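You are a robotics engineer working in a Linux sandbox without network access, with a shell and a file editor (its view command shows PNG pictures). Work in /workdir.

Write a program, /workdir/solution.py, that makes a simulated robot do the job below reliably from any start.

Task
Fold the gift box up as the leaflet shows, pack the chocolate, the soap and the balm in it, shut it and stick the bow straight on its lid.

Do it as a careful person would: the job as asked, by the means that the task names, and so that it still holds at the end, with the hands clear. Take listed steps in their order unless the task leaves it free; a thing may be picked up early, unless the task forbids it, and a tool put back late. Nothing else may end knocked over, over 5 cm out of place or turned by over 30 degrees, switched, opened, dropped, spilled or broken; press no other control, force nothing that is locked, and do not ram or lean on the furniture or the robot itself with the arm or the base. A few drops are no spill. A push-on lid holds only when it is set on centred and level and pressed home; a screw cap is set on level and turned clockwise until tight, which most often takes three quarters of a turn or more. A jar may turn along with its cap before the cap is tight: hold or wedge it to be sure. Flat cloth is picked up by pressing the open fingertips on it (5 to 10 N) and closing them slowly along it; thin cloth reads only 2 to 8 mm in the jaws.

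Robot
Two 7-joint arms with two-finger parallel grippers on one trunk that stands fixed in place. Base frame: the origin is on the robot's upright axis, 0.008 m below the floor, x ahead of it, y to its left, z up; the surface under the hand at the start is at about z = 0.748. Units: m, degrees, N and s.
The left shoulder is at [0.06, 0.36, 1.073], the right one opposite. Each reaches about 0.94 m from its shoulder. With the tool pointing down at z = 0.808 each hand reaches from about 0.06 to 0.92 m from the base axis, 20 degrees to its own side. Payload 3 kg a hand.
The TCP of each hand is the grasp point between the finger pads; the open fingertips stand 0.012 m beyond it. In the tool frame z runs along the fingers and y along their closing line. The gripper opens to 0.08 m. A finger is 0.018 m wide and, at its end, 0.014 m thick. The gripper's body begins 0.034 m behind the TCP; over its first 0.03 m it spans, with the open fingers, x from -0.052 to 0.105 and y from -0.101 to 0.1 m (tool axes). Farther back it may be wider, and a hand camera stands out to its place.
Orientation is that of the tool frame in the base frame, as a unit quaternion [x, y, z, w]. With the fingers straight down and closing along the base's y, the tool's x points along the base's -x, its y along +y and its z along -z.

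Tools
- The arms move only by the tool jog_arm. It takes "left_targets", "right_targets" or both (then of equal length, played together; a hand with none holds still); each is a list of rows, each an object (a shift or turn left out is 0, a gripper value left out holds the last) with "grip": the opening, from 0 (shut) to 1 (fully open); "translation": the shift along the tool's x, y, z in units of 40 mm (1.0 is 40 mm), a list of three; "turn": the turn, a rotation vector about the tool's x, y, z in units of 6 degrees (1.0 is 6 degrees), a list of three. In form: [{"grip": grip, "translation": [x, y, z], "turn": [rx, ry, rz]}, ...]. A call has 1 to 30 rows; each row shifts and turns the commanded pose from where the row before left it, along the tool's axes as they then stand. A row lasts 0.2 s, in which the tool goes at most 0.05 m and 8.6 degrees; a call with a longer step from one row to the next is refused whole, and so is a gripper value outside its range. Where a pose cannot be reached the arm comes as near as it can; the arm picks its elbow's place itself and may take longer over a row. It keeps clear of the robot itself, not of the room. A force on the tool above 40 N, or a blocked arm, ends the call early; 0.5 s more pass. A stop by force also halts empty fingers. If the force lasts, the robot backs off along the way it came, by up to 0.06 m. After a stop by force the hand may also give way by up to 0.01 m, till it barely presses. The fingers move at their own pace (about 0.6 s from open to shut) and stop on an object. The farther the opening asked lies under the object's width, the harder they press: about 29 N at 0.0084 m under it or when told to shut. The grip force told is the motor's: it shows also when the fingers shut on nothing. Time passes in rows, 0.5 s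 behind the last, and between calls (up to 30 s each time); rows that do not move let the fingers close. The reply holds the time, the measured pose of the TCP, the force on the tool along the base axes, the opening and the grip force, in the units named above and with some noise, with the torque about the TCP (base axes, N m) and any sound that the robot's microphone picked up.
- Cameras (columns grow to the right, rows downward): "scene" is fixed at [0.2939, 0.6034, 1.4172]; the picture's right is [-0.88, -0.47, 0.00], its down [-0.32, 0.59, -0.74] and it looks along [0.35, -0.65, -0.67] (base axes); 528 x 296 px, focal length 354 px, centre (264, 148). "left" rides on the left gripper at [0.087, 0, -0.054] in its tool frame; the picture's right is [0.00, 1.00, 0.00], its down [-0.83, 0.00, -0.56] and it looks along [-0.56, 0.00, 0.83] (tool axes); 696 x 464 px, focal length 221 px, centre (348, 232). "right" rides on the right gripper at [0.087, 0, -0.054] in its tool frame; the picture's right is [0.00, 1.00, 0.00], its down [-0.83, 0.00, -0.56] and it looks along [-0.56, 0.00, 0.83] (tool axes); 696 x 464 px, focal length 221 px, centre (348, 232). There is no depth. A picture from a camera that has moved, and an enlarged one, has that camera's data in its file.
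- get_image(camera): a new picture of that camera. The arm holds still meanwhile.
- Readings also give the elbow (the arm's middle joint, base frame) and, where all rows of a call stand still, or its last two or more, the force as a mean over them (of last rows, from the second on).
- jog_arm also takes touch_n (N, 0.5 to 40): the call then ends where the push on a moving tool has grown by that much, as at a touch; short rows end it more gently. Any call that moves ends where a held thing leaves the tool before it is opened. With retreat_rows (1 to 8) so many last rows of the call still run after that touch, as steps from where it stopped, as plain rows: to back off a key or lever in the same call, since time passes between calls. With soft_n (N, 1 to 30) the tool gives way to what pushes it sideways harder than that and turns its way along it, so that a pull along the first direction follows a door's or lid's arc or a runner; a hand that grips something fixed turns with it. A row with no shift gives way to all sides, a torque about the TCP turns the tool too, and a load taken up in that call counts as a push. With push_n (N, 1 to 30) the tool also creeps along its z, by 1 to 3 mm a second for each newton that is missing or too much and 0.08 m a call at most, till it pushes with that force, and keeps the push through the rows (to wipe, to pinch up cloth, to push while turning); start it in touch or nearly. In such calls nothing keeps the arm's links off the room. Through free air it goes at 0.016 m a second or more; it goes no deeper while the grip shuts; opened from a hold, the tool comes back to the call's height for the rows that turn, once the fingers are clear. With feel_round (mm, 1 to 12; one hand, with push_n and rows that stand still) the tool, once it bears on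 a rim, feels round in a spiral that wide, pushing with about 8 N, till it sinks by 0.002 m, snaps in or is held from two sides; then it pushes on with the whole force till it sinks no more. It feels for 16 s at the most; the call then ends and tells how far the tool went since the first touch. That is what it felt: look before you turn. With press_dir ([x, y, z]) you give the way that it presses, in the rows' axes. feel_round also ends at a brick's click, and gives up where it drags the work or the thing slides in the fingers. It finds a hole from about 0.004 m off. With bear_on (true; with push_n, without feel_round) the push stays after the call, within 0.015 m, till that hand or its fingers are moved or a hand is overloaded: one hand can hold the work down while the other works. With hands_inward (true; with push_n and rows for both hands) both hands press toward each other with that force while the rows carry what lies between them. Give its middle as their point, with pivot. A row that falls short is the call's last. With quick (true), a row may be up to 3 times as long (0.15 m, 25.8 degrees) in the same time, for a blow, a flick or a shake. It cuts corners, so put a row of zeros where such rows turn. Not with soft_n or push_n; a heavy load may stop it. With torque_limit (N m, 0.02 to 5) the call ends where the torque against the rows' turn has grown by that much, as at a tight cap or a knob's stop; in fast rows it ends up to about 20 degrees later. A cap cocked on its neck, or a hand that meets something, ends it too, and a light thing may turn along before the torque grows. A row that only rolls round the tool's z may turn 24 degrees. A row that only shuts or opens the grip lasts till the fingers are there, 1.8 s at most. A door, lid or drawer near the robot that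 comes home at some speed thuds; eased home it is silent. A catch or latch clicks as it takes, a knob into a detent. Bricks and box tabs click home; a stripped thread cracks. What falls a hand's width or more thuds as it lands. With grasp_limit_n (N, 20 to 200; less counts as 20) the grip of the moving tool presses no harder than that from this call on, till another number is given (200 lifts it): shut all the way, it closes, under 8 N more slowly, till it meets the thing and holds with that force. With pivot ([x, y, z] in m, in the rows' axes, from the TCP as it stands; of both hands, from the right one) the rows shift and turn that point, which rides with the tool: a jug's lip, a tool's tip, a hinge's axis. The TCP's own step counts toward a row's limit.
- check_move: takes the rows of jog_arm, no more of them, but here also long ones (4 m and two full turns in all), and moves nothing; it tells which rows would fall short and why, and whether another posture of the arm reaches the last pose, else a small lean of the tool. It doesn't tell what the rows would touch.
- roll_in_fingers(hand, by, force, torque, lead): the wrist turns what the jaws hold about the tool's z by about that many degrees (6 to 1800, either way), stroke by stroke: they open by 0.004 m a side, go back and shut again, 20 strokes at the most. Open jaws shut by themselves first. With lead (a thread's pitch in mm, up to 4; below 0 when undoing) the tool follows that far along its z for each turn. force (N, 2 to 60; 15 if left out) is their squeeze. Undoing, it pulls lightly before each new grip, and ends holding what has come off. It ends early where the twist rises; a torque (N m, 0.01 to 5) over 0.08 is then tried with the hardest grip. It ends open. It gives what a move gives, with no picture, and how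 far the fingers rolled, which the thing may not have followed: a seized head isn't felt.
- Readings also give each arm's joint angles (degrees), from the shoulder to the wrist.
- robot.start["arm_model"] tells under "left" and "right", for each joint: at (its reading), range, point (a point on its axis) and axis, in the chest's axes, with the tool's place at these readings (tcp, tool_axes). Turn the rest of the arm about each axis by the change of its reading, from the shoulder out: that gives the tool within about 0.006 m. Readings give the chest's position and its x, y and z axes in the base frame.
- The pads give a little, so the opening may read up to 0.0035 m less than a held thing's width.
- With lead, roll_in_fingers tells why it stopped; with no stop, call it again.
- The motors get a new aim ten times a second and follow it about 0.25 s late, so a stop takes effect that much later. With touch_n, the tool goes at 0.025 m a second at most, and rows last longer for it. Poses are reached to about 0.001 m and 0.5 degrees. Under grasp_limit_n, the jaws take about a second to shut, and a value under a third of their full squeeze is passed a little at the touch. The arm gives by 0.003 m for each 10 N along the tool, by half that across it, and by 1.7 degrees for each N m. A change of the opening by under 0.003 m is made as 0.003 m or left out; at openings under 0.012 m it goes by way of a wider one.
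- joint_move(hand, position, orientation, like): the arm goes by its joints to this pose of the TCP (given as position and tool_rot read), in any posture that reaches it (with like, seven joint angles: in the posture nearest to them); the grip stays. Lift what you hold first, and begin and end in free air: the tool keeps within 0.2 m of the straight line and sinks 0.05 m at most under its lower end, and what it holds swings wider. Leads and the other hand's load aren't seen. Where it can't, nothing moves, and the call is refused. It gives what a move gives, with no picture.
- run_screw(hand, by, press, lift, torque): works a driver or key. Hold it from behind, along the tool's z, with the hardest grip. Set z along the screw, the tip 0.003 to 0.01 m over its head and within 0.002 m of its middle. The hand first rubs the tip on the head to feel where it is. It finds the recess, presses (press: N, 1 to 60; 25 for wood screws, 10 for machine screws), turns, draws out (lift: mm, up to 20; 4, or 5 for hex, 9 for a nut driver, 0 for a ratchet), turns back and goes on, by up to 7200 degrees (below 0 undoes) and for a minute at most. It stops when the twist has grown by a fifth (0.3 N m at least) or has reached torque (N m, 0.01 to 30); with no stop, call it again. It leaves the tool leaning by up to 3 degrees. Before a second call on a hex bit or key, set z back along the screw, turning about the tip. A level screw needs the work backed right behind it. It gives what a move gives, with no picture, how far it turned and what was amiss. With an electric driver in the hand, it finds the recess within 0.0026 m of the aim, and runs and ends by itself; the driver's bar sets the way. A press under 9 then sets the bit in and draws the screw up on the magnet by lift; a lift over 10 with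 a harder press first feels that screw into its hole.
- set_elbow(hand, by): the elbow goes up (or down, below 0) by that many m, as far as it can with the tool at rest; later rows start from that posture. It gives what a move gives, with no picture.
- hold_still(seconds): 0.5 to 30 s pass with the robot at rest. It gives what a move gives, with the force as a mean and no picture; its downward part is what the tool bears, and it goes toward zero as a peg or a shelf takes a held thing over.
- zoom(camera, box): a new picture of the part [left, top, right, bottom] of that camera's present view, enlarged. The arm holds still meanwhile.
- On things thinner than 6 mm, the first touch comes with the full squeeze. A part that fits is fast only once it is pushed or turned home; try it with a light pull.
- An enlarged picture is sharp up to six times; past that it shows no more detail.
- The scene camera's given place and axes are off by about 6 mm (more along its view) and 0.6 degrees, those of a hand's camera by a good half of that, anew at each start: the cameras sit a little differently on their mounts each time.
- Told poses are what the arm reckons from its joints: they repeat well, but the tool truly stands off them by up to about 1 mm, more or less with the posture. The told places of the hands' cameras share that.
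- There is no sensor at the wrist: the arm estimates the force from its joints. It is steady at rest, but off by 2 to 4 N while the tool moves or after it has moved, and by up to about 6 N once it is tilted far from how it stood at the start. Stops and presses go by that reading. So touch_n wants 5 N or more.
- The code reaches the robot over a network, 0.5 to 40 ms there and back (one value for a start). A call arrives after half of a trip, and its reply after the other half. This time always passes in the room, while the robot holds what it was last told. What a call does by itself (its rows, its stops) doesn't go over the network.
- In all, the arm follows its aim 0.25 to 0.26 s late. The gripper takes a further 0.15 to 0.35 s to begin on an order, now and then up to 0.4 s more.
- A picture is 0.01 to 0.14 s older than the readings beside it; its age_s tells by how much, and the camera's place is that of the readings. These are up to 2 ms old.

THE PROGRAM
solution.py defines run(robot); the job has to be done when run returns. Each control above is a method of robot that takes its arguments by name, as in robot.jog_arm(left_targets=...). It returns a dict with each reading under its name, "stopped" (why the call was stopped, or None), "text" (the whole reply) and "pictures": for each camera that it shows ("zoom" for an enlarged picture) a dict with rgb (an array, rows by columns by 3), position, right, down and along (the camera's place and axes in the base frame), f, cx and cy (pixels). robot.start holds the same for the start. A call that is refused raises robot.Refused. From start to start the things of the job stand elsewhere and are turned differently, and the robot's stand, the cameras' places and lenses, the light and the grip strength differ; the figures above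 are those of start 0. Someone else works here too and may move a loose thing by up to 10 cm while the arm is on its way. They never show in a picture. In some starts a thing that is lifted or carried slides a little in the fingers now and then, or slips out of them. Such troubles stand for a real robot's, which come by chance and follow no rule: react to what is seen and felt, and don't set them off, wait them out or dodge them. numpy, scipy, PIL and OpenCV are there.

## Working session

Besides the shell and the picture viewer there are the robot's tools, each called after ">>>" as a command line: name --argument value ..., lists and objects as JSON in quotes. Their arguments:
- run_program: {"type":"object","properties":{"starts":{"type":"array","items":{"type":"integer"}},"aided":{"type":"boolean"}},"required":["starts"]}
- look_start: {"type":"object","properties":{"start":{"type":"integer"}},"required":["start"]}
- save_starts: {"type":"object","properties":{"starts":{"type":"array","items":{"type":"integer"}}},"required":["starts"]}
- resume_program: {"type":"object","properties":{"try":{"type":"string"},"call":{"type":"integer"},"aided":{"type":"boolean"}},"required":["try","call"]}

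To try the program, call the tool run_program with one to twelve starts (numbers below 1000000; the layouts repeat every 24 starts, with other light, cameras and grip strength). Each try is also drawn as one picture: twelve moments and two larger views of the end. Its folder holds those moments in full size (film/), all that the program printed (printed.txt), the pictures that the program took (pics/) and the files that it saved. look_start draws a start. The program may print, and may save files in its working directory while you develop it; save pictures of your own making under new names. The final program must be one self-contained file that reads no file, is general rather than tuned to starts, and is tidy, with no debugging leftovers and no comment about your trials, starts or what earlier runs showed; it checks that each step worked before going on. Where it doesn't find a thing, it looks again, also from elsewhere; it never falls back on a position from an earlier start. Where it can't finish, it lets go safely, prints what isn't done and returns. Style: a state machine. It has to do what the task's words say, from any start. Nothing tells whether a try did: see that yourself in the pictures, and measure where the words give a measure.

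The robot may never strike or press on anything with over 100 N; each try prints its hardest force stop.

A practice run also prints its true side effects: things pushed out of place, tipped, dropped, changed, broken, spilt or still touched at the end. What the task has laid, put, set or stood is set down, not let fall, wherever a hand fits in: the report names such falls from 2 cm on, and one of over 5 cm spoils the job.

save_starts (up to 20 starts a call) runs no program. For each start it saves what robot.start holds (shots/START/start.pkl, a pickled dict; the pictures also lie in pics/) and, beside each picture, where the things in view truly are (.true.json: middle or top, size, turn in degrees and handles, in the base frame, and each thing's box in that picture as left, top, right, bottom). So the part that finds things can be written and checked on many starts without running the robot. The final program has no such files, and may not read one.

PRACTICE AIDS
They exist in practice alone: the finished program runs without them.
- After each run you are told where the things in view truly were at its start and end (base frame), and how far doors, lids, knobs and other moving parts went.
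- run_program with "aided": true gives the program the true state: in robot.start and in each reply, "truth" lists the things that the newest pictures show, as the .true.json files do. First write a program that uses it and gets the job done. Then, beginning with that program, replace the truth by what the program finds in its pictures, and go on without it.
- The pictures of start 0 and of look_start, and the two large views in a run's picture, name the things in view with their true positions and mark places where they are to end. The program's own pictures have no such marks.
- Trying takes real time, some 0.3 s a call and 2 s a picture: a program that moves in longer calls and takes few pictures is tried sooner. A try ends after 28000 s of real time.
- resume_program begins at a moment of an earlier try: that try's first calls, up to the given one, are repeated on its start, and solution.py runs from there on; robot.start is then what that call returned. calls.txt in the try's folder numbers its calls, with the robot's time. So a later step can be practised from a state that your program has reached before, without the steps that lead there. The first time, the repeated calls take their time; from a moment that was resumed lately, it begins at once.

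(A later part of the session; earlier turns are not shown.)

```bash
cd /workdir && ls
```

```text
__pycache__
build.py
dry.py
dry2.py
exp.py
geo.py
job.py
kin.py
last.sh
lib.py
mk.sh
mont.py
opt.py
opt1.py
pics
runs
shots
show.sh
solution.py
src
st.py
st2.py
start0
t1.py
t1_045.py
t1_051.py
t_side.py
tmp
tr.py
ut.py
```

```bash
cd /workdir && cat src/a_base.py src/c_moves.py
```

```text
"""Folds a gift box from its flat blank, packs three gifts, shuts it and sticks a bow on it.

Lengths are in millimetres and angles in degrees. The box's frame sits in the middle of its
floor: u to the right, v to the back (toward the lid) and z up. Hand poses are written for the
right hand in that frame; the left hand takes them in the mirrored frame.
"""
from collections import Counter, namedtuple

import cv2
import numpy as np
from scipy import ndimage
from scipy.spatial.transform import Rotation

RIGHT, LEFT = 1, -1
HAND = {RIGHT: "right", LEFT: "left"}
X, Y, Z = np.eye(3)


class Setback(Exception):
    """A step did not come out as it should."""


# ---------------------------------------------------------------------------------- geometry

def vec(*values):
    return np.array(values, float)


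def unit(v):
    return v / np.linalg.norm(v, axis=-1, keepdims=True)


def rot(axis, angle):
    return cv2.Rodrigues(unit(axis) * np.radians(angle))[0]


def wrap(angle, period=360):
    return (angle + period / 2) % period - period / 2


def slope(angle):
    """The direction that rises by this angle from v, over the top toward the front."""
    return rot(X, angle) @ Y


def axes(z, x):
    """Tool axes with the fingers along z and the camera on the side of x."""
    z = unit(z)
    x = unit(x - z * (x @ z))
    return np.column_stack([x, np.cross(z, x), z])


class Pose(namedtuple("Pose", "p R width", defaults=[0])):
    """Place of the TCP, tool axes and jaw opening."""

    def opened(self, width):
        return self._replace(width=width)

    def shifted(self, u=0, v=0, z=0):
        return self._replace(p=self.p + (u, v, z))

    def backed(self, distance):
        return self._replace(p=self.p - self.R[:, 2] * distance)

    def tipped(self, angle, v):
        """Turned about the line along u that lies on the table at v."""
        turn = rot(X, angle)
        return Pose(turn @ (self.p - Y * v) + Y * v, turn @ self.R, self.width)


def touching(point, R, spot, width=0):
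    """The pose that brings a spot of the hand (tool axes) to a point."""
    return Pose(vec(*point) - R @ spot, R, width)


class Frame(namedtuple("Frame", "origin yaw side", defaults=[RIGHT])):
    """An upright frame in the robot's base frame; u is mirrored for the left hand."""

    def of(self, side):
        return self._replace(side=side)

    def point(self, p):
        return self.origin + (np.asarray(p) * (self.side, 1, 1)) @ rot(Z, self.yaw).T

    def local(self, p):
        return (p - self.origin) @ rot(Z, self.yaw) * (self.side, 1, 1)

    def moved(self, u=0, v=0, z=0, yaw=0):
        return Frame(self.point((u, v, z)), self.yaw + yaw, self.side)

    def toward(self, other, share):
        return Frame(self.origin + (other.origin - self.origin) * share,
                     self.yaw + wrap(other.yaw - self.yaw) * share, self.side)

    def pose(self, pose):
        R = np.diag([self.side, 1, 1]) @ pose.R @ np.diag([1, self.side, 1])
        return Pose(self.point(pose.p), rot(Z, self.yaw) @ R, pose.width)

    def path(self, *poses):
        """The way of this frame's hand through the poses, as Arms.move takes it."""
        return {self.side: [self.pose(pose) for pose in poses]}


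# -------------------------------------------------------------------------------------- arms

class Arms:
    """Moves the hands through poses in the base frame and keeps the newest readings."""

    def __init__(self, robot):
        self.robot = robot
        self.reading = robot.start
        self.clicks = 0
        self.aim = {side: self.pose(side) for side in HAND}
        chest, model = vec(*robot.start["chest position"]), robot.start["arm_model"]
        self.shoulder = {side: (chest + model[HAND[side]]["point"][1]) * 1000 for side in HAND}

    def note(self, reading):
        self.reading = reading
        dev_reading(reading)  #DEV
        for line in reading["text"].splitlines():
            if line.startswith("heard"):
                self.clicks += line.count("click")

    def pose(self, side):
        R = Rotation.from_quat(self.reading[HAND[side] + "_tool_rot"]).as_matrix()
        return Pose(vec(*self.reading[HAND[side] + "_position"]) * 1000, R, self.width(side))

    def width(self, side):
        return self.reading[HAND[side] + "_width"] * 1000

    def force(self, side):
        return vec(*self.reading[HAND[side] + "_force"])

    def wait(self, seconds):
        self.note(self.robot.hold_still(seconds=seconds))

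    def swing(self, side, pose, posture):
        """Goes to the pose by the joints, into the posture nearest to the given one."""
        self.note(self.robot.joint_move(
            hand=HAND[side], position=(pose.p / 1000).tolist(),
            orientation=Rotation.from_matrix(pose.R).as_quat().tolist(), like=list(posture)))
        self.aim[side] = pose.opened(self.aim[side].width)
        if self.reading["stopped"]:
            self.resume()
            raise Setback(self.reading["stopped"])

    def resume(self):
        """After a stop the rows go on from where the hands are."""
        self.aim = {side: self.pose(side).opened(self.aim[side].width) for side in HAND}

    def move(self, paths, step=45, turn=8.4, **options):
        """Takes the hands through their poses in step. True if a touch ended the move."""
        rows = self.divide(paths, step, turn)
        while rows:
            now, rows = rows[:30], rows[30:]
            targets = {HAND[side] + "_targets": [self.row(side, row[side]) for row in now]
                       for side in paths}
            self.note(self.robot.jog_arm(**targets, **options))
            reason = self.reading["stopped"]
            if not reason and "out of reach" in self.reading["text"]:
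                reason = "a pose is out of reach"
            if not reason:
                continue
            self.resume()
            if "left the tool" in reason:
                rest = now[int(reason.split()[3]) - 1:] + rows
                rows = self.divide({side: [row[side] for row in rest] for side in paths},
                                   step, turn)
            elif "as much as was asked" in reason:
                return True
            else:
                raise Setback(reason)
        return False

    def divide(self, paths, step, turn):
        """Cuts the paths into rows no longer than step and turn."""
        rows, here = [], self.aim
        for goals in zip(*paths.values()):
            goals = dict(zip(paths, goals))
            shift = {side: goal.p - here[side].p for side, goal in goals.items()}
            twist = {side: Rotation.from_matrix(here[side].R.T @ goal.R).as_rotvec()
                     for side, goal in goals.items()}
            count = 1 + int(0.9999 * max(
                max(np.linalg.norm(shift[side]) / step,
                    np.degrees(np.linalg.norm(twist[side])) / turn) for side in goals))
            for share in np.arange(1, count + 1) / count:
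                rows.append({side: Pose(here[side].p + shift[side] * share,
                                        here[side].R @ cv2.Rodrigues(twist[side] * share)[0],
                                        goal.width) for side, goal in goals.items()})
            here = goals
        return rows

    def row(self, side, pose):
        last, self.aim[side] = self.aim[side], pose
        twist = Rotation.from_matrix(last.R.T @ pose.R).as_rotvec()
        return {"translation": (last.R.T @ (pose.p - last.p) / 40).tolist(),
                "turn": (np.degrees(twist) / 6).tolist(),
                "grip": float(np.clip(pose.width / 80, 0, 1))}


# -------------------------------------------------------------------------------- hand poses

TIP = vec(0, 0, 12)
HINGE = vec(0, 56, 60)
UPRIGHT = axes(-Z, -Y)
INWARD = axes(-Z, -X)
OUTWARD = axes(-Z, X)
CLEAR = vec(290, -40, 230)

# Joint angles near which an arm has room for each kind of work.
POSTURES = {
    ("front", LEFT): (-45, 74, 94, 135, -94, 109, 4),
    ("hold", LEFT): (-90, 61, 94, 152, -92, 45, -14),
    ("ears", LEFT): (-43, -5, 25, 147, 78, 63, 43),
    ("tuck", LEFT): (-88, 65, 99, 135, -62, 80, -45),
    ("wing", LEFT): (-95, 82, 85, 125, -18, 74, -59),
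    ("nip", LEFT): (-77, 47, 60, 118, 27, 88, 27),
    ("prop", LEFT): (-61, 26, 45, 119, 30, 87, 42),
    ("lid", RIGHT): (-65, 42, 78, 145, 85, 45, -49),
    ("ears", RIGHT): (-10, 6, 35, 136, 102, 33, 44),
    ("hold", RIGHT): (-26, 24, 64, 134, -65, 19, -5),
    ("upright", RIGHT): (-69, 50, 94, 130, -55, 67, 54),
    ("wing", RIGHT): (-80, 80, 83, 130, -15, 54, -56),
    ("nip", RIGHT): (-70, 55, 68, 122, 28, 68, 32),
    ("cup", RIGHT): (-79, 55, 97, 146, -102, 54, -8),
}


def leaning(angle):
    """Tool axes with the camera in front and the wrist leaning outward."""
    return rot(Y, angle) @ UPRIGHT


def rake(height):
    """Shut fingertips in the corner between the side flap and the back ear of the blank."""
    return touching((149, 62, height), rot(X, 15) @ UPRIGHT, (9, 0, 12))


def front_pinch(angle):
    """Jaws on the far end of the front wall, which stands at this angle."""
    along = slope(180 - angle)
    return Pose(vec(-62, -56, 0) + along * 48, axes(X * 0.5 - along, X))


def lid_pinch(back, lid):
    """Jaws on the flat wing, from the side, for these angles of back wall and lid."""
    along = slope(back + lid)
    return Pose(vec(118, 56, 0) + slope(back) * 60 + along * 72, axes(along * 0.15 - X, -along))


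def front_hold(angle=90):
    """Jaws on the near end of the front wall, from above."""
    return Pose(vec(60, -56, 47), rot(Y, 15) @ OUTWARD).tipped(90 - angle, -56)


def ear_push(end, angle, reach=36, gap=0):
    """Shut fingers on the outer face of the front (end -1) or back (end 1) ear."""
    if end < 0:
        R = rot(Z, -25) @ rot(Y, 58) @ INWARD
    else:
        R = rot(Z, -5) @ rot(Y, 68) @ INWARD @ rot(Z, -6)
    turn = rot(Z, -angle * end)
    normal = turn @ Y * end
    room = 1 + gap + 14 * abs(normal @ R[:, 1]) + 9 * abs(normal @ R[:, 0])
    return touching(vec(83.5, 56 * end, 37) + turn @ X * reach + normal * room, R, TIP)


def flap_lift(angle, reach=103):
    """Shut fingertips under the side flap, which stands at this angle."""
    R = rot(Z, -20) @ rot(Y, 40) @ INWARD
    return touching(vec(85.7, -30, 0) + rot(Y, -angle) @ (reach, 0, -1), R, (9, 0, 12))


def flap_push(u, z):
    """The back of the inner finger of the open hand at (u, z)."""
    return touching((u, 0, z), leaning(25), (0, 42, 12), 56)


def flap_roll(angle, reach, lean, width=None):
    """The inner finger on the inner wall, rolled over by angle; the other on the outer wall."""
    a = np.radians(angle)
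    u = 85.7 - 4.7 * np.sin(a / 2) - reach * np.sin(a) + 0.75 * np.cos(a)
    z = 60 + 4.7 * np.cos(a / 2) + reach * np.cos(a) + 0.75 * np.sin(a)
    width = width or (86.5 - u) / np.cos(np.radians(lean))
    return touching((u, 0, z), leaning(lean), (0, width / 2, 12), width)


def astride(z, width):
    """The hand astride the doubled side wall."""
    return Pose(vec(83.4, 0, z), UPRIGHT, width)


def tuck_pinch(lid, tuck):
    """Jaws on the tuck flap; here and below, lid is the lid's slope."""
    along = slope(lid + tuck)
    return Pose(HINGE + X * 45 + slope(lid) * 110 + along * 46, axes(-along, X))


def wing_pinch(lid, wing):
    """Jaws on the wing, which is folded by this angle."""
    along = rot(slope(lid), -wing) @ X
    R = axes(-along - slope(lid) * np.tan(np.radians(25)), along)
    return Pose(HINGE + X * 77.5 + slope(lid) * 76 + along * 39, R)


def wing_nip(lid, u, depth=35):
    """One fingertip holds the wing in at u, the other spans the ridge of lid and tuck flap."""
    span = np.clip(lid + 40, 116, 177)
    down = slope(span + 90)
    skew = np.radians(np.interp(lid, (66, 120), (20, 35)))
    R = axes(-X + down * np.tan(skew), slope(span))
    width = 46.7 / np.cos(skew)
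    point = HINGE + X * u + slope(lid) * 110 + down * 46 + slope(lid + 90) * (depth - 35)
    return touching(point, R, (0, -width / 2, 12), width)


def back_prop(v=56.5):
    """Shut fingers behind the back wall, from the side."""
    return touching((51, v, 42), rot(Z, 22) @ rot(Y, 64) @ INWARD, (9, -14, 12))


def tuck_cup(lid, tuck, reach, width=None):
    """One fingertip bends the tuck flap in, the other rests on the lid."""
    R = axes(slope(305), X)
    tuck_normal, lid_normal = slope(lid + tuck + 90), slope(lid + 90)
    point = X * -30 + slope(lid) * 110 + slope(lid + tuck) * reach
    point -= tuck_normal * (0.75 + 14 * max(0, tuck_normal @ R[:, 1]))
    width = width or (point @ lid_normal + 0.75) / (R[:, 1] @ lid_normal)
    return touching(HINGE + point, R, (0, width / 2, 12), width)


def lid_press(lid):
    """The rear fingertip alone on the lid, near its front edge."""
    point = HINGE - X * 30 + slope(lid) * 98 - slope(lid + 90) * 0.75
    return touching(point, axes(slope(305), X), (0, -22.5, 12), 45)
```

```bash
cd /workdir && cat src/d_job.py
```

```text
# --------------------------------------------------------------------------------------- job

# grip: where the jaws take it, along its v; place: its middle in the box; lean: of the hand
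Gift = namedtuple("Gift", "width height grip place lean")
GIFTS = {
    "chocolate": Gift(42, 16, 0, (-30.5, 4), 0),
    "soap": Gift(54, 18, 10, (23, -22), 0),
    "balm": Gift(46, 17, 0, (27, 27), 8),
    "bow": Gift(47, 22, 0, (21, 0), 0),
}


class Job:
    def __init__(self, robot):
        self.arms = Arms(robot)
        self.eyes = Eyes(robot, self.arms)
        self.side = RIGHT
        self.held = None

    @property
    def box(self):
        return self.eyes.box

    def go(self, side, *poses, **options):
        return self.arms.move(self.box.of(side).path(*poses), **options)

    def both(self, *poses, **options):
        paths = self.box.of(LEFT).path(*poses) | self.box.of(RIGHT).path(*poses)
        return self.arms.move(paths, **options)

    def prepare(self, side, posture, R, where=CLEAR):
        """Takes a hand well away from the box and there into another posture."""
        clear = self.box.of(side).pose(Pose(where, R))
        self.arms.move({side: [self.arms.aim[side]._replace(p=clear.p)]})
        self.arms.swing(side, clear, POSTURES[posture, side])

    def check_pinch(self, *sides):
        for side in sides:
            if not 0.8 < self.arms.width(side) < 3.5:
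                raise Setback(f"the {HAND[side]} hand does not hold the card")

    def beside_board(self, depth, room, x0):
        """A place for the box: depth behind the table's edge, room to the left of the board."""
        y = max(self.eyes.board[:, 1].max() + room, 40)
        edge = self.eyes.edge
        x = edge.origin[0] + (y - edge.origin[1]) / np.tan(np.radians(edge.yaw))
        return Frame(vec(max(x + depth, x0), y, self.box.origin[2]), min(y / 30, 6) - 90)

    def survey(self):
        self.eyes.look(LEFT, RIGHT)
        around = Frame(self.box.origin * (0, 1, 1) + (540, -40, 0), -90)
        for R in (rot(Z, 50) @ UPRIGHT, rot(Z, -25) @ rot(X, 20) @ UPRIGHT):
            view = Pose(vec(170, 0, 240), R, 80)
            self.arms.move(around.of(LEFT).path(view) | around.path(view))
            self.eyes.look(LEFT, RIGHT)
        return self.slide

    def turn_blank(self):
        dev_shape(self, off=1)  #DEV
        self.arms.move({RIGHT: [self.arms.aim[RIGHT].shifted(v=-200)]})
        way = [self.box.moved(-110, 60, yaw=-angle).moved(110, -60) for angle in range(0, 25, 4)]
        self.arms.move({LEFT: [self.box.pose(rake(height)) for height in (90, 8)]})
        self.arms.move({LEFT: [self.box.pose(rake(-4))]}, step=4)
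        self.arms.move({LEFT: [at.pose(rake(-3)) for at in way]}, step=10)
        self.eyes.box = way[-1]
        self.arms.move({LEFT: [self.box.pose(rake(60).shifted(v=10))]})
        dev_state(self, "turned")  #DEV
        self.go(LEFT, Pose(vec(150, 0, 220), UPRIGHT))
        self.eyes.look(LEFT)
        return self.slide

    def slide(self):
        dev_shape(self, touch="rbe lbe ro lo rt lt ri li")  #DEV
        start, edge = self.box, self.eyes.edge
        if np.linalg.norm(start.point(rake(0).p) - self.arms.shoulder[RIGHT]) > 870:
            return self.turn_blank
        goal = edge.moved(edge.local(start.origin)[0], 69)
        goal = goal.moved(min(0, goal.local(self.eyes.board)[:, 0].min() - 235))
        self.both(rake(90), rake(8))
        self.both(rake(-4), step=4)
        dev_state(self, "down")  #DEV
        dev_shape(self, off=1)  #DEV
        way = [start.toward(goal, share) for share in np.linspace(0, 1, 11)]
        self.arms.move({side: [at.of(side).pose(rake(-3)) for at in way] for side in HAND})
        self.eyes.box = goal
        dev_state(self, "slid")  #DEV
        self.both(rake(60).shifted(v=10), Pose(vec(150, 0, 220), UPRIGHT))
        self.eyes.look(LEFT, RIGHT)
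        return self.fold_walls

    def fold_walls(self):
        def raised(frame, back, lid, lift, tilt):
            poses = {LEFT: front_pinch(15), RIGHT: lid_pinch(back, lid)}
            return {side: frame.of(side).pose(pose.tipped(tilt, -56).shifted(z=lift))
                    for side, pose in poses.items()}

        def carry(*stages, **options):
            self.arms.move({side: [stage[side] for stage in stages] for side in HAND}, **options)

        dev_shape(self, off=0, touch="f")  #DEV
        low, wing = front_pinch(15), lid_pinch(0, 0).tipped(-19.5, -56).shifted(z=210)
        self.prepare(RIGHT, "lid", wing.R)
        self.prepare(LEFT, "front", front_pinch(70).R, vec(-50, -40, 180))
        self.go(LEFT, front_pinch(40).backed(52).opened(50), low.backed(45).opened(50))
        self.go(LEFT, low.opened(50), step=20)
        self.go(LEFT, low)
        dev_state(self, "low", "l")  #DEV
        self.check_pinch(LEFT)
        dev_shape(self, off=1)  #DEV
        self.go(LEFT, low.shifted(z=40), low.shifted(-20, 15, 100), step=30)
        goal = self.box
        self.eyes.box = Frame(vec(560, 130, goal.origin[2]), -90)
        self.arms.move(self.box.of(LEFT).path(low.shifted(z=210))
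                       | self.box.path(wing.backed(70).opened(60)), step=30)
        self.go(RIGHT, wing.opened(60), step=25)
        self.go(RIGHT, wing)
        dev_state(self, "wing", "r")  #DEV
        self.check_pinch(LEFT, RIGHT)
        halfway, self.eyes.box = self.box.toward(goal, 0.5), goal
        carry(raised(halfway, 15, 12, 130, -3), *[raised(goal, *stage) for stage in (
            (50, 12, 60, 0), (70, 11, 50, 0), (90, 10, 45, 0),
            (105, 8, 45, -2), (120, 5, 48, -6), (132, 3, 55, -10), (142, 2, 62, -14))], turn=6)
        self.arms.wait(12)
        dev_state(self, "b141")  #DEV
        self.check_pinch(LEFT, RIGHT)
        carry(*[raised(goal, *stage) for stage in (
            (125, 2, 52, -8), (110, 2, 45, -3), (95, 2, 40, 0), (84, 2, 35, 0))])
        wing = lid_pinch(84, 2).shifted(z=35).opened(70)
        self.go(RIGHT, wing)
        place = self.beside_board(72, 250, 575)
        self.arms.move({RIGHT: [goal.pose(wing.backed(70).shifted(z=20)),
                                place.pose(Pose(CLEAR + X * 50, lid_pinch(60, 0).R, 70))]})
        dev_state(self, "b", "")  #DEV
        self.go(LEFT, low, step=10)
        dev_shape(self, off=0, b=84, f=90, touch="f rw")  #DEV
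        self.go(LEFT, *[front_pinch(angle).shifted(z=-1) for angle in range(30, 91, 15)])
        self.eyes.box = place
        dev_shape(self)  #DEV
        self.go(LEFT, front_pinch(90), step=15)
        self.arms.wait(2)
        dev_state(self, "f90", "l")  #DEV
        self.check_pinch(LEFT)
        dev_shape(self, f=52)  #DEV
        self.go(LEFT, *[front_pinch(angle) for angle in (75, 62, 51)])
        self.go(LEFT, front_pinch(51).opened(30))
        self.go(LEFT, front_pinch(51).backed(40).opened(30))
        dev_state(self, "f", "")  #DEV
        return self.hold_front

    def hold_front(self):
        holder = -self.side
        self.prepare(self.side, "ears", ear_push(-1, 0).R)
        self.prepare(holder, "hold", front_hold(70).R, vec(40, -80, 190))
        self.eyes.look(LEFT, RIGHT)
        angle = self.eyes.folds["front"]
        hold = front_hold(angle)
        self.go(holder, hold.backed(90).opened(50))
        self.go(holder, hold.opened(50), step=30)
        self.go(holder, hold)
        dev_state(self, "pinch", HAND[holder][0])  #DEV
        self.check_pinch(holder)
        dev_shape(self, f=90)  #DEV
        self.go(holder, *[front_hold(angle + (90 - angle) * share).shifted(z=-3 * share)
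                          for share in (1 / 3, 2 / 3, 1)])
        self.held = self.box.of(holder)
        return self.fold_ears

    def fold_ears(self):
        side = self.side
        self.eyes.look(side)
        dev_side(self, "fe")  #DEV
        self.go(side, ear_push(-1, 0, 80, 10).shifted(z=40), ear_push(-1, 0, 70, 10),
                ear_push(-1, 0, 36, 8))
        dev_side(self, "fe", fe=138)  #DEV
        self.go(side, *[ear_push(-1, *stage) for stage in (
            (20, 31), (40, 27), (60, 25), (80, 28), (100, 36), (115, 38), (128, 30), (139, 30))])
        self.arms.wait(5)
        dev_state(self, "fe", HAND[side][0])  #DEV
        dev_side(self, "fe", fe=80)  #DEV
        self.go(side, *[ear_push(-1, angle, 30) for angle in (120, 100, 85, 75)],
                ear_push(-1, 90, 36, 75), ear_push(1, 0, 80, 20), ear_push(1, 0, 42, 14))
        dev_side(self, "be", be=138, b=87)  #DEV
        self.go(side, *[ear_push(1, *stage) for stage in (
            (0, 42), (20, 40), (40, 36), (60, 34), (80, 32), (100, 32), (115, 30), (128, 28),
            (139, 27))])
        self.arms.wait(5)
        dev_state(self, "be", HAND[side][0])  #DEV
        dev_side(self, "be", be=80)  #DEV
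        self.go(side, *[ear_push(1, angle, 30) for angle in (120, 100, 85, 75)],
                ear_push(1, 90, 36, 75))
        dev_state(self, "ears", "")  #DEV
        return self.raise_side

    def raise_side(self):
        side = self.side
        view = Pose(vec(240, -20, 130), rot(Y, 45) @ INWARD)
        self.go(side, view)
        self.eyes.look(side)
        dev_shape(self, off=1)  #DEV
        tipped, under = front_hold().tipped(-18, 56), flap_lift(0, 118).shifted(z=19)
        self.arms.move(self.held.path(front_hold(), tipped, tipped)
                       | self.box.of(side).path(under.shifted(u=21, z=42), under.shifted(u=18),
                                                under))
        self.arms.move(self.held.path(front_hold().shifted(z=-3))
                       | self.box.of(side).path(flap_lift(20)), turn=4)
        dev_state(self, "scoop", "")  #DEV
        dev_side(self, "i t o", o=45, off=0)  #DEV
        self.go(side, *[flap_lift(angle) for angle in range(30, 91, 10)])
        self.arms.wait(2)
        self.go(side, flap_lift(65), flap_lift(40), flap_lift(30, 150), view)
        dev_state(self, "raised", "")  #DEV
        self.eyes.look(side)
        dev_side(self, "w i t o")  #DEV
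        if side == RIGHT:
            behind = Pose(vec(120, 125, 130), rot(Y, 75) @ INWARD)
            self.go(side, behind.shifted(95, -85), behind.shifted(u=45), behind)
            self.go(side, behind.shifted(v=-65), step=20)
            self.go(side, behind.shifted(v=-25), step=10)
            self.go(side, behind.shifted(45, -25, 5))
            dev_state(self, "back", "")  #DEV
        return self.lock_side

    def lock_side(self):
        side = self.side
        self.go(side, Pose(vec(230, 0, 130), leaning(25), 56))
        dev_side(self, "fe be i t o", o=90, t=45, i=45)  #DEV
        self.go(side, *[flap_push(*stage) for stage in (
            (205, 60), (170, 60), (145, 82), (115, 96), (85, 98), (60, 92), (45, 80))])
        self.go(side, flap_roll(90, 32, 25, 56), flap_roll(90, 32, 25, 48),
                flap_roll(90, 32, 25), flap_roll(105, 32, 20))
        dev_state(self, "105", HAND[side][0])  #DEV
        clicks = self.arms.clicks
        for stage in ((120, 33, 15), (135, 34, 11), (150, 36, 8), (165, 38, 4)):
            self.go(side, flap_roll(*stage))
        self.go(side, astride(36, 0))
        dev_state(self, "shut", HAND[side][0])  #DEV
        self.go(side, astride(25, 9), step=2.5)
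        for z in (22, 19, 16, 13):
            self.go(side, astride(z, 14))
            dev_state(self, f"z{z}", HAND[side][0])  #DEV
            if self.arms.clicks >= clicks + 2:
                break
        self.go(side, astride(32, 40), astride(100, 40),
                Pose(vec(200, -30, 170), leaning(15), 40))
        dev_state(self, "done", "")  #DEV
        self.eyes.look(side)
        dev_side(self, "", o=90, t=90, i=90, fe=90, be=90)  #DEV
        if self.arms.clicks < clicks + 2:
            raise Setback("the side wall's tabs did not click home")
        if side == LEFT:
            return self.fold_tuck
        dev_shape(self, off=1)  #DEV
        goal = self.beside_board(80, 115, 570)
        shift, turn = goal.origin - self.box.origin, goal.yaw - self.box.yaw
        lifted = front_hold().shifted(z=3)
        self.arms.move(self.held.path(lifted))
        self.eyes.box, self.held = goal, Frame(self.held.origin + shift, self.held.yaw + turn, LEFT)
        self.arms.move(self.held.path(lifted) | self.box.path(Pose(CLEAR, leaning(15))), step=25)
        dev_shape(self, off=0)  #DEV
        self.release_front()
        self.side = LEFT
        return self.hold_front

    def release_front(self):
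        self.arms.move(self.held.path(front_hold()))
        self.arms.move(self.held.path(front_hold().opened(40)))
        self.arms.move(self.held.path(front_hold().backed(90).opened(40)))
        self.held = None

    def fold_tuck(self):
        dev_shape(self, touch="f tuck")  #DEV
        self.prepare(LEFT, "tuck", tuck_pinch(87, 0).R)
        self.eyes.look(LEFT)
        lid, tuck = self.eyes.folds["lid"], self.eyes.folds["tuck"]
        pinch = tuck_pinch(lid, tuck)
        above = pinch.backed(55).opened(70)
        self.go(LEFT, above.shifted(u=150), above)
        self.go(LEFT, pinch.opened(70), step=30)
        self.go(LEFT, pinch)
        dev_state(self, "pinch", "l")  #DEV
        self.check_pinch(LEFT)
        dev_shape(self, lid=-50, tuck=108)  #DEV
        way = [tuck_pinch(lid + (35 - lid) * share, tuck + (108 - tuck) * share)
               for share in np.linspace(0, 1, 9)]
        self.go(LEFT, *way)
        self.arms.wait(4)
        dev_state(self, "fold", "l")  #DEV
        dev_shape(self, lid=-30, tuck=61)  #DEV
        rest = tuck_pinch(58, 60)
        self.go(LEFT, tuck_pinch(43, 92), tuck_pinch(51, 76), rest)
        self.go(LEFT, rest.opened(60))
        away = rest.backed(54).opened(60)
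        self.go(LEFT, away, away.shifted(u=205))
        dev_state(self, "off", "")  #DEV
        self.release_front()
        self.prepare(RIGHT, "upright", UPRIGHT)
        self.todo = ["chocolate", "soap", "balm"]
        return self.pack

    def pick(self, name):
        gift = GIFTS[name]
        R = rot(X, gift.lean) @ UPRIGHT
        self.arms.move(self.box._replace(origin=self.eyes.board.mean(0)).path(
            Pose(vec(0, -20, 200), UPRIGHT, 80)))
        for height in (110, 45):
            at = self.eyes.find_gift(name)
            way = 1 if abs(wrap(at.yaw + 80)) < 90 else -1
            at = Frame(at.point((0, gift.grip, 0)), at.yaw + 90 - 90 * way)
            if name == "balm":
                at = at._replace(yaw=-90)
            self.arms.move(at.path(Pose(Z * height, R, gift.width + 20)))
        self.eyes.find_gift(name)
        if self.arms.move(at.path(Pose(Z * 17, R, gift.width + 20)), touch_n=8):
            return self.pick(name)
        self.arms.move(at.path(Pose(Z * 17, R)), grasp_limit_n=20)
        dev_state(self, name, "r")  #DEV
        if not DRY and abs(self.arms.width(RIGHT) - gift.width + 1) > 4:
            self.arms.move(at.path(Pose(Z * 17, R, 80)))
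            return self.pick(name)
        self.arms.move(at.path(Pose(Z * 100, R)))
        return Pose(vec(gift.place[0], gift.place[1] + way * gift.grip, 0), R)

    def pack(self):
        name = self.todo[0]
        self.go(RIGHT, Pose(vec(60, -40, 200), UPRIGHT, 80))
        self.eyes.look(LEFT, RIGHT)
        place = self.pick(name)
        above = place._replace(p=vec(place.p[0], min(place.p[1], -10), 105))
        low = place.shifted(z=29 + GIFTS[name].lean / 4)
        self.go(RIGHT, above._replace(p=vec(200, -10, 105)), above, place.shifted(z=55),
                low.shifted(z=8), step=30)
        self.go(RIGHT, low, step=3)
        dev_state(self, "down", "r")  #DEV
        width = self.arms.width(RIGHT) + 5
        self.go(RIGHT, low.opened(width))
        self.go(RIGHT, place.shifted(z=50).opened(width), above.opened(width), grasp_limit_n=200)
        dev_thing(self, name)  #DEV
        self.todo.pop(0)
        if self.todo:
            return self.pack
        self.go(RIGHT, Pose(vec(60, -40, 200), UPRIGHT, 80))
        self.eyes.look(LEFT, RIGHT)
        return self.fold_wings

    def fold_wings(self):
        dev_shape(self, touch="lw rw lid")  #DEV
        for side in HAND:
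            self.prepare(side, "wing", wing_pinch(60, 0).R)
        self.eyes.look(LEFT, RIGHT)
        pinch = wing_pinch(self.eyes.folds["lid"], 0)
        self.both(pinch.backed(60).opened(60))
        self.both(pinch.opened(60), step=30)
        self.both(pinch)
        dev_state(self, "pinch")  #DEV
        self.check_pinch(LEFT, RIGHT)
        dev_shape(self, lid=-37)  #DEV
        self.both(wing_pinch(50, 10))
        for side, rest in ((RIGHT, 35), (LEFT, 52)):
            dev_shape(self, **{HAND[side][0] + "w": 100})  #DEV
            self.go(side, *[wing_pinch(50, angle) for angle in np.linspace(25, 100, 6)])
            self.arms.wait(4)
            dev_state(self, "fold", HAND[side][0])  #DEV
            dev_shape(self, **{HAND[side][0] + "w": 50})  #DEV
            self.go(side, *[wing_pinch(50, angle) for angle in np.linspace(85, rest, 4)])
        dev_shape(self, lid=-19)  #DEV
        rest = wing_pinch(68, 52)
        self.both(rest)
        self.both(rest.opened(30))
        self.both(rest.backed(50).opened(30), Pose(vec(240, 20, 200), leaning(45), 30))
        dev_state(self, "off", "")  #DEV
        return self.insert_wings

    def insert_wings(self):
        dev_shape(self, touch="lw rw lid tuck", lw=52, rw=52)  #DEV
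        for side in HAND:
            self.prepare(side, "nip", wing_nip(66, 0).R)
        self.eyes.look(LEFT, RIGHT)
        lid = self.eyes.folds["lid"]
        self.both(wing_nip(lid, 180, 0), wing_nip(lid, 128, 20))
        dev_state(self, "pre", "")  #DEV
        dev_shape(self, lw=104, rw=104)  #DEV
        self.both(wing_nip(lid, 100), wing_nip(lid, 69), step=8)
        dev_state(self, "in")  #DEV
        dev_shape(self, off=1)  #DEV
        for shares in np.linspace(1 / 9, 1, 9).reshape(3, 3):
            self.both(*[wing_nip(lid + (140 - lid) * share, 69) for share in shares], step=10)
        dev_state(self, "roll")  #DEV
        dev_shape(self, off=0, lid=53, lw=88, rw=88)  #DEV
        self.both(wing_nip(140, 97), step=6)
        dev_shape(self, lid=75)  #DEV
        self.both(wing_nip(150, 97), wing_nip(162, 97), step=10)
        self.arms.wait(6)
        dev_state(self, "down")  #DEV
        dev_shape(self, off=1)  #DEV
        self.both(*[wing_nip(angle, 97) for angle in (150, 138, 122)], step=10)
        self.both(wing_nip(118, 170))
        dev_state(self, "off", "")  #DEV
        dev_shape(self, off=0, lid=50)  #DEV
        return self.shut

    def shut(self):
        dev_shape(self, touch="b tuck lid")  #DEV
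        self.prepare(LEFT, "prop", back_prop().R)
        self.prepare(RIGHT, "cup", lid_press(180).R)
        self.eyes.look(LEFT, RIGHT)
        lid = self.eyes.folds["lid"]
        if lid < 122:
            raise Setback("the lid sprang open")
        self.go(LEFT, back_prop().shifted(150, 30, 110), back_prop().shifted(40, 30, 10),
                back_prop(70))
        self.go(LEFT, back_prop(), step=10)
        cup = tuck_cup(lid, 57, 36, 76)
        self.go(RIGHT, cup.shifted(150, -60, 60), cup.shifted(z=40))
        for stage in ((lid, 57, 36, 76), (lid + 1, 75, 36, 76), (lid + 2, 95, 36, 76),
                      (lid + 3, 113, 36, 60), (max(lid + 4, 144), 113, 35), (151, 113, 32),
                      (158, 110, 28)):
            dev_shape(self, lid=stage[0] - 87, tuck=stage[1])  #DEV
            self.go(RIGHT, tuck_cup(*stage), step=12)
        dev_state(self, "cup", "r")  #DEV
        self.go(RIGHT, lid_press(158), step=10)
        for angle in (168, 176, 180, 182):
            dev_shape(self, lid=angle - 87, tuck=90)  #DEV
            touched = self.go(RIGHT, lid_press(angle), touch_n=12)
            dev_state(self, f"p{angle}", "r")  #DEV
            if touched:
                break
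        self.arms.wait(6)
        self.go(RIGHT, lid_press(172), step=4)
        self.go(RIGHT, lid_press(172).shifted(z=100))
        self.go(LEFT, back_prop(90), back_prop(90).shifted(150, 0, 110))
        dev_state(self, "off", "")  #DEV
        self.go(LEFT, Pose(CLEAR, back_prop().R))
        self.prepare(RIGHT, "upright", UPRIGHT)
        return self.stick_bow

    def stick_bow(self):
        self.go(RIGHT, Pose(vec(60, -40, 200), UPRIGHT, 80))
        self.eyes.look(LEFT, RIGHT)
        place = self.pick("bow")
        self.go(RIGHT, place.shifted(z=110), place.shifted(z=90), step=30)
        self.go(RIGHT, place.shifted(z=70), touch_n=6)
        z = self.box.local(self.arms.pose(RIGHT).p)[2]
        dev_state(self, "touch", "r")  #DEV
        dev_thing(self, "bow")  #DEV
        for depth in (3, 6, 9):
            self.go(RIGHT, place.shifted(z=z - depth), step=2)
            dev_state(self, "press", "r")  #DEV
            self.arms.wait(3)
            self.go(RIGHT, place.shifted(z=z + 10), step=4)
            dev_state(self, "pull", "r")  #DEV
            dev_thing(self, "bow")  #DEV
        self.go(RIGHT, place.shifted(z=z - 2), step=2)
        self.go(RIGHT, place.shifted(z=z).opened(70))
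        self.go(RIGHT, place.shifted(z=130).opened(70), Pose(vec(60, -40, 200), UPRIGHT, 80))
        self.eyes.look(LEFT, RIGHT)
        dev_state(self, "end", "")  #DEV
        return None


def run(robot):
    job = Job(robot)
    state = job.survey
    state = dev_begin(job, state)  #DEV
    while state:
        dev_enter(job, state)  #DEV
        try:
            state = state()
        except (Setback, robot.Refused) as setback:
            log("SETBACK", setback)  #DEV
            job.eyes.look(LEFT, RIGHT)  #DEV
            dev_state(job, "last")  #DEV
            print(state.__name__, str(setback)[:150])
            return
```

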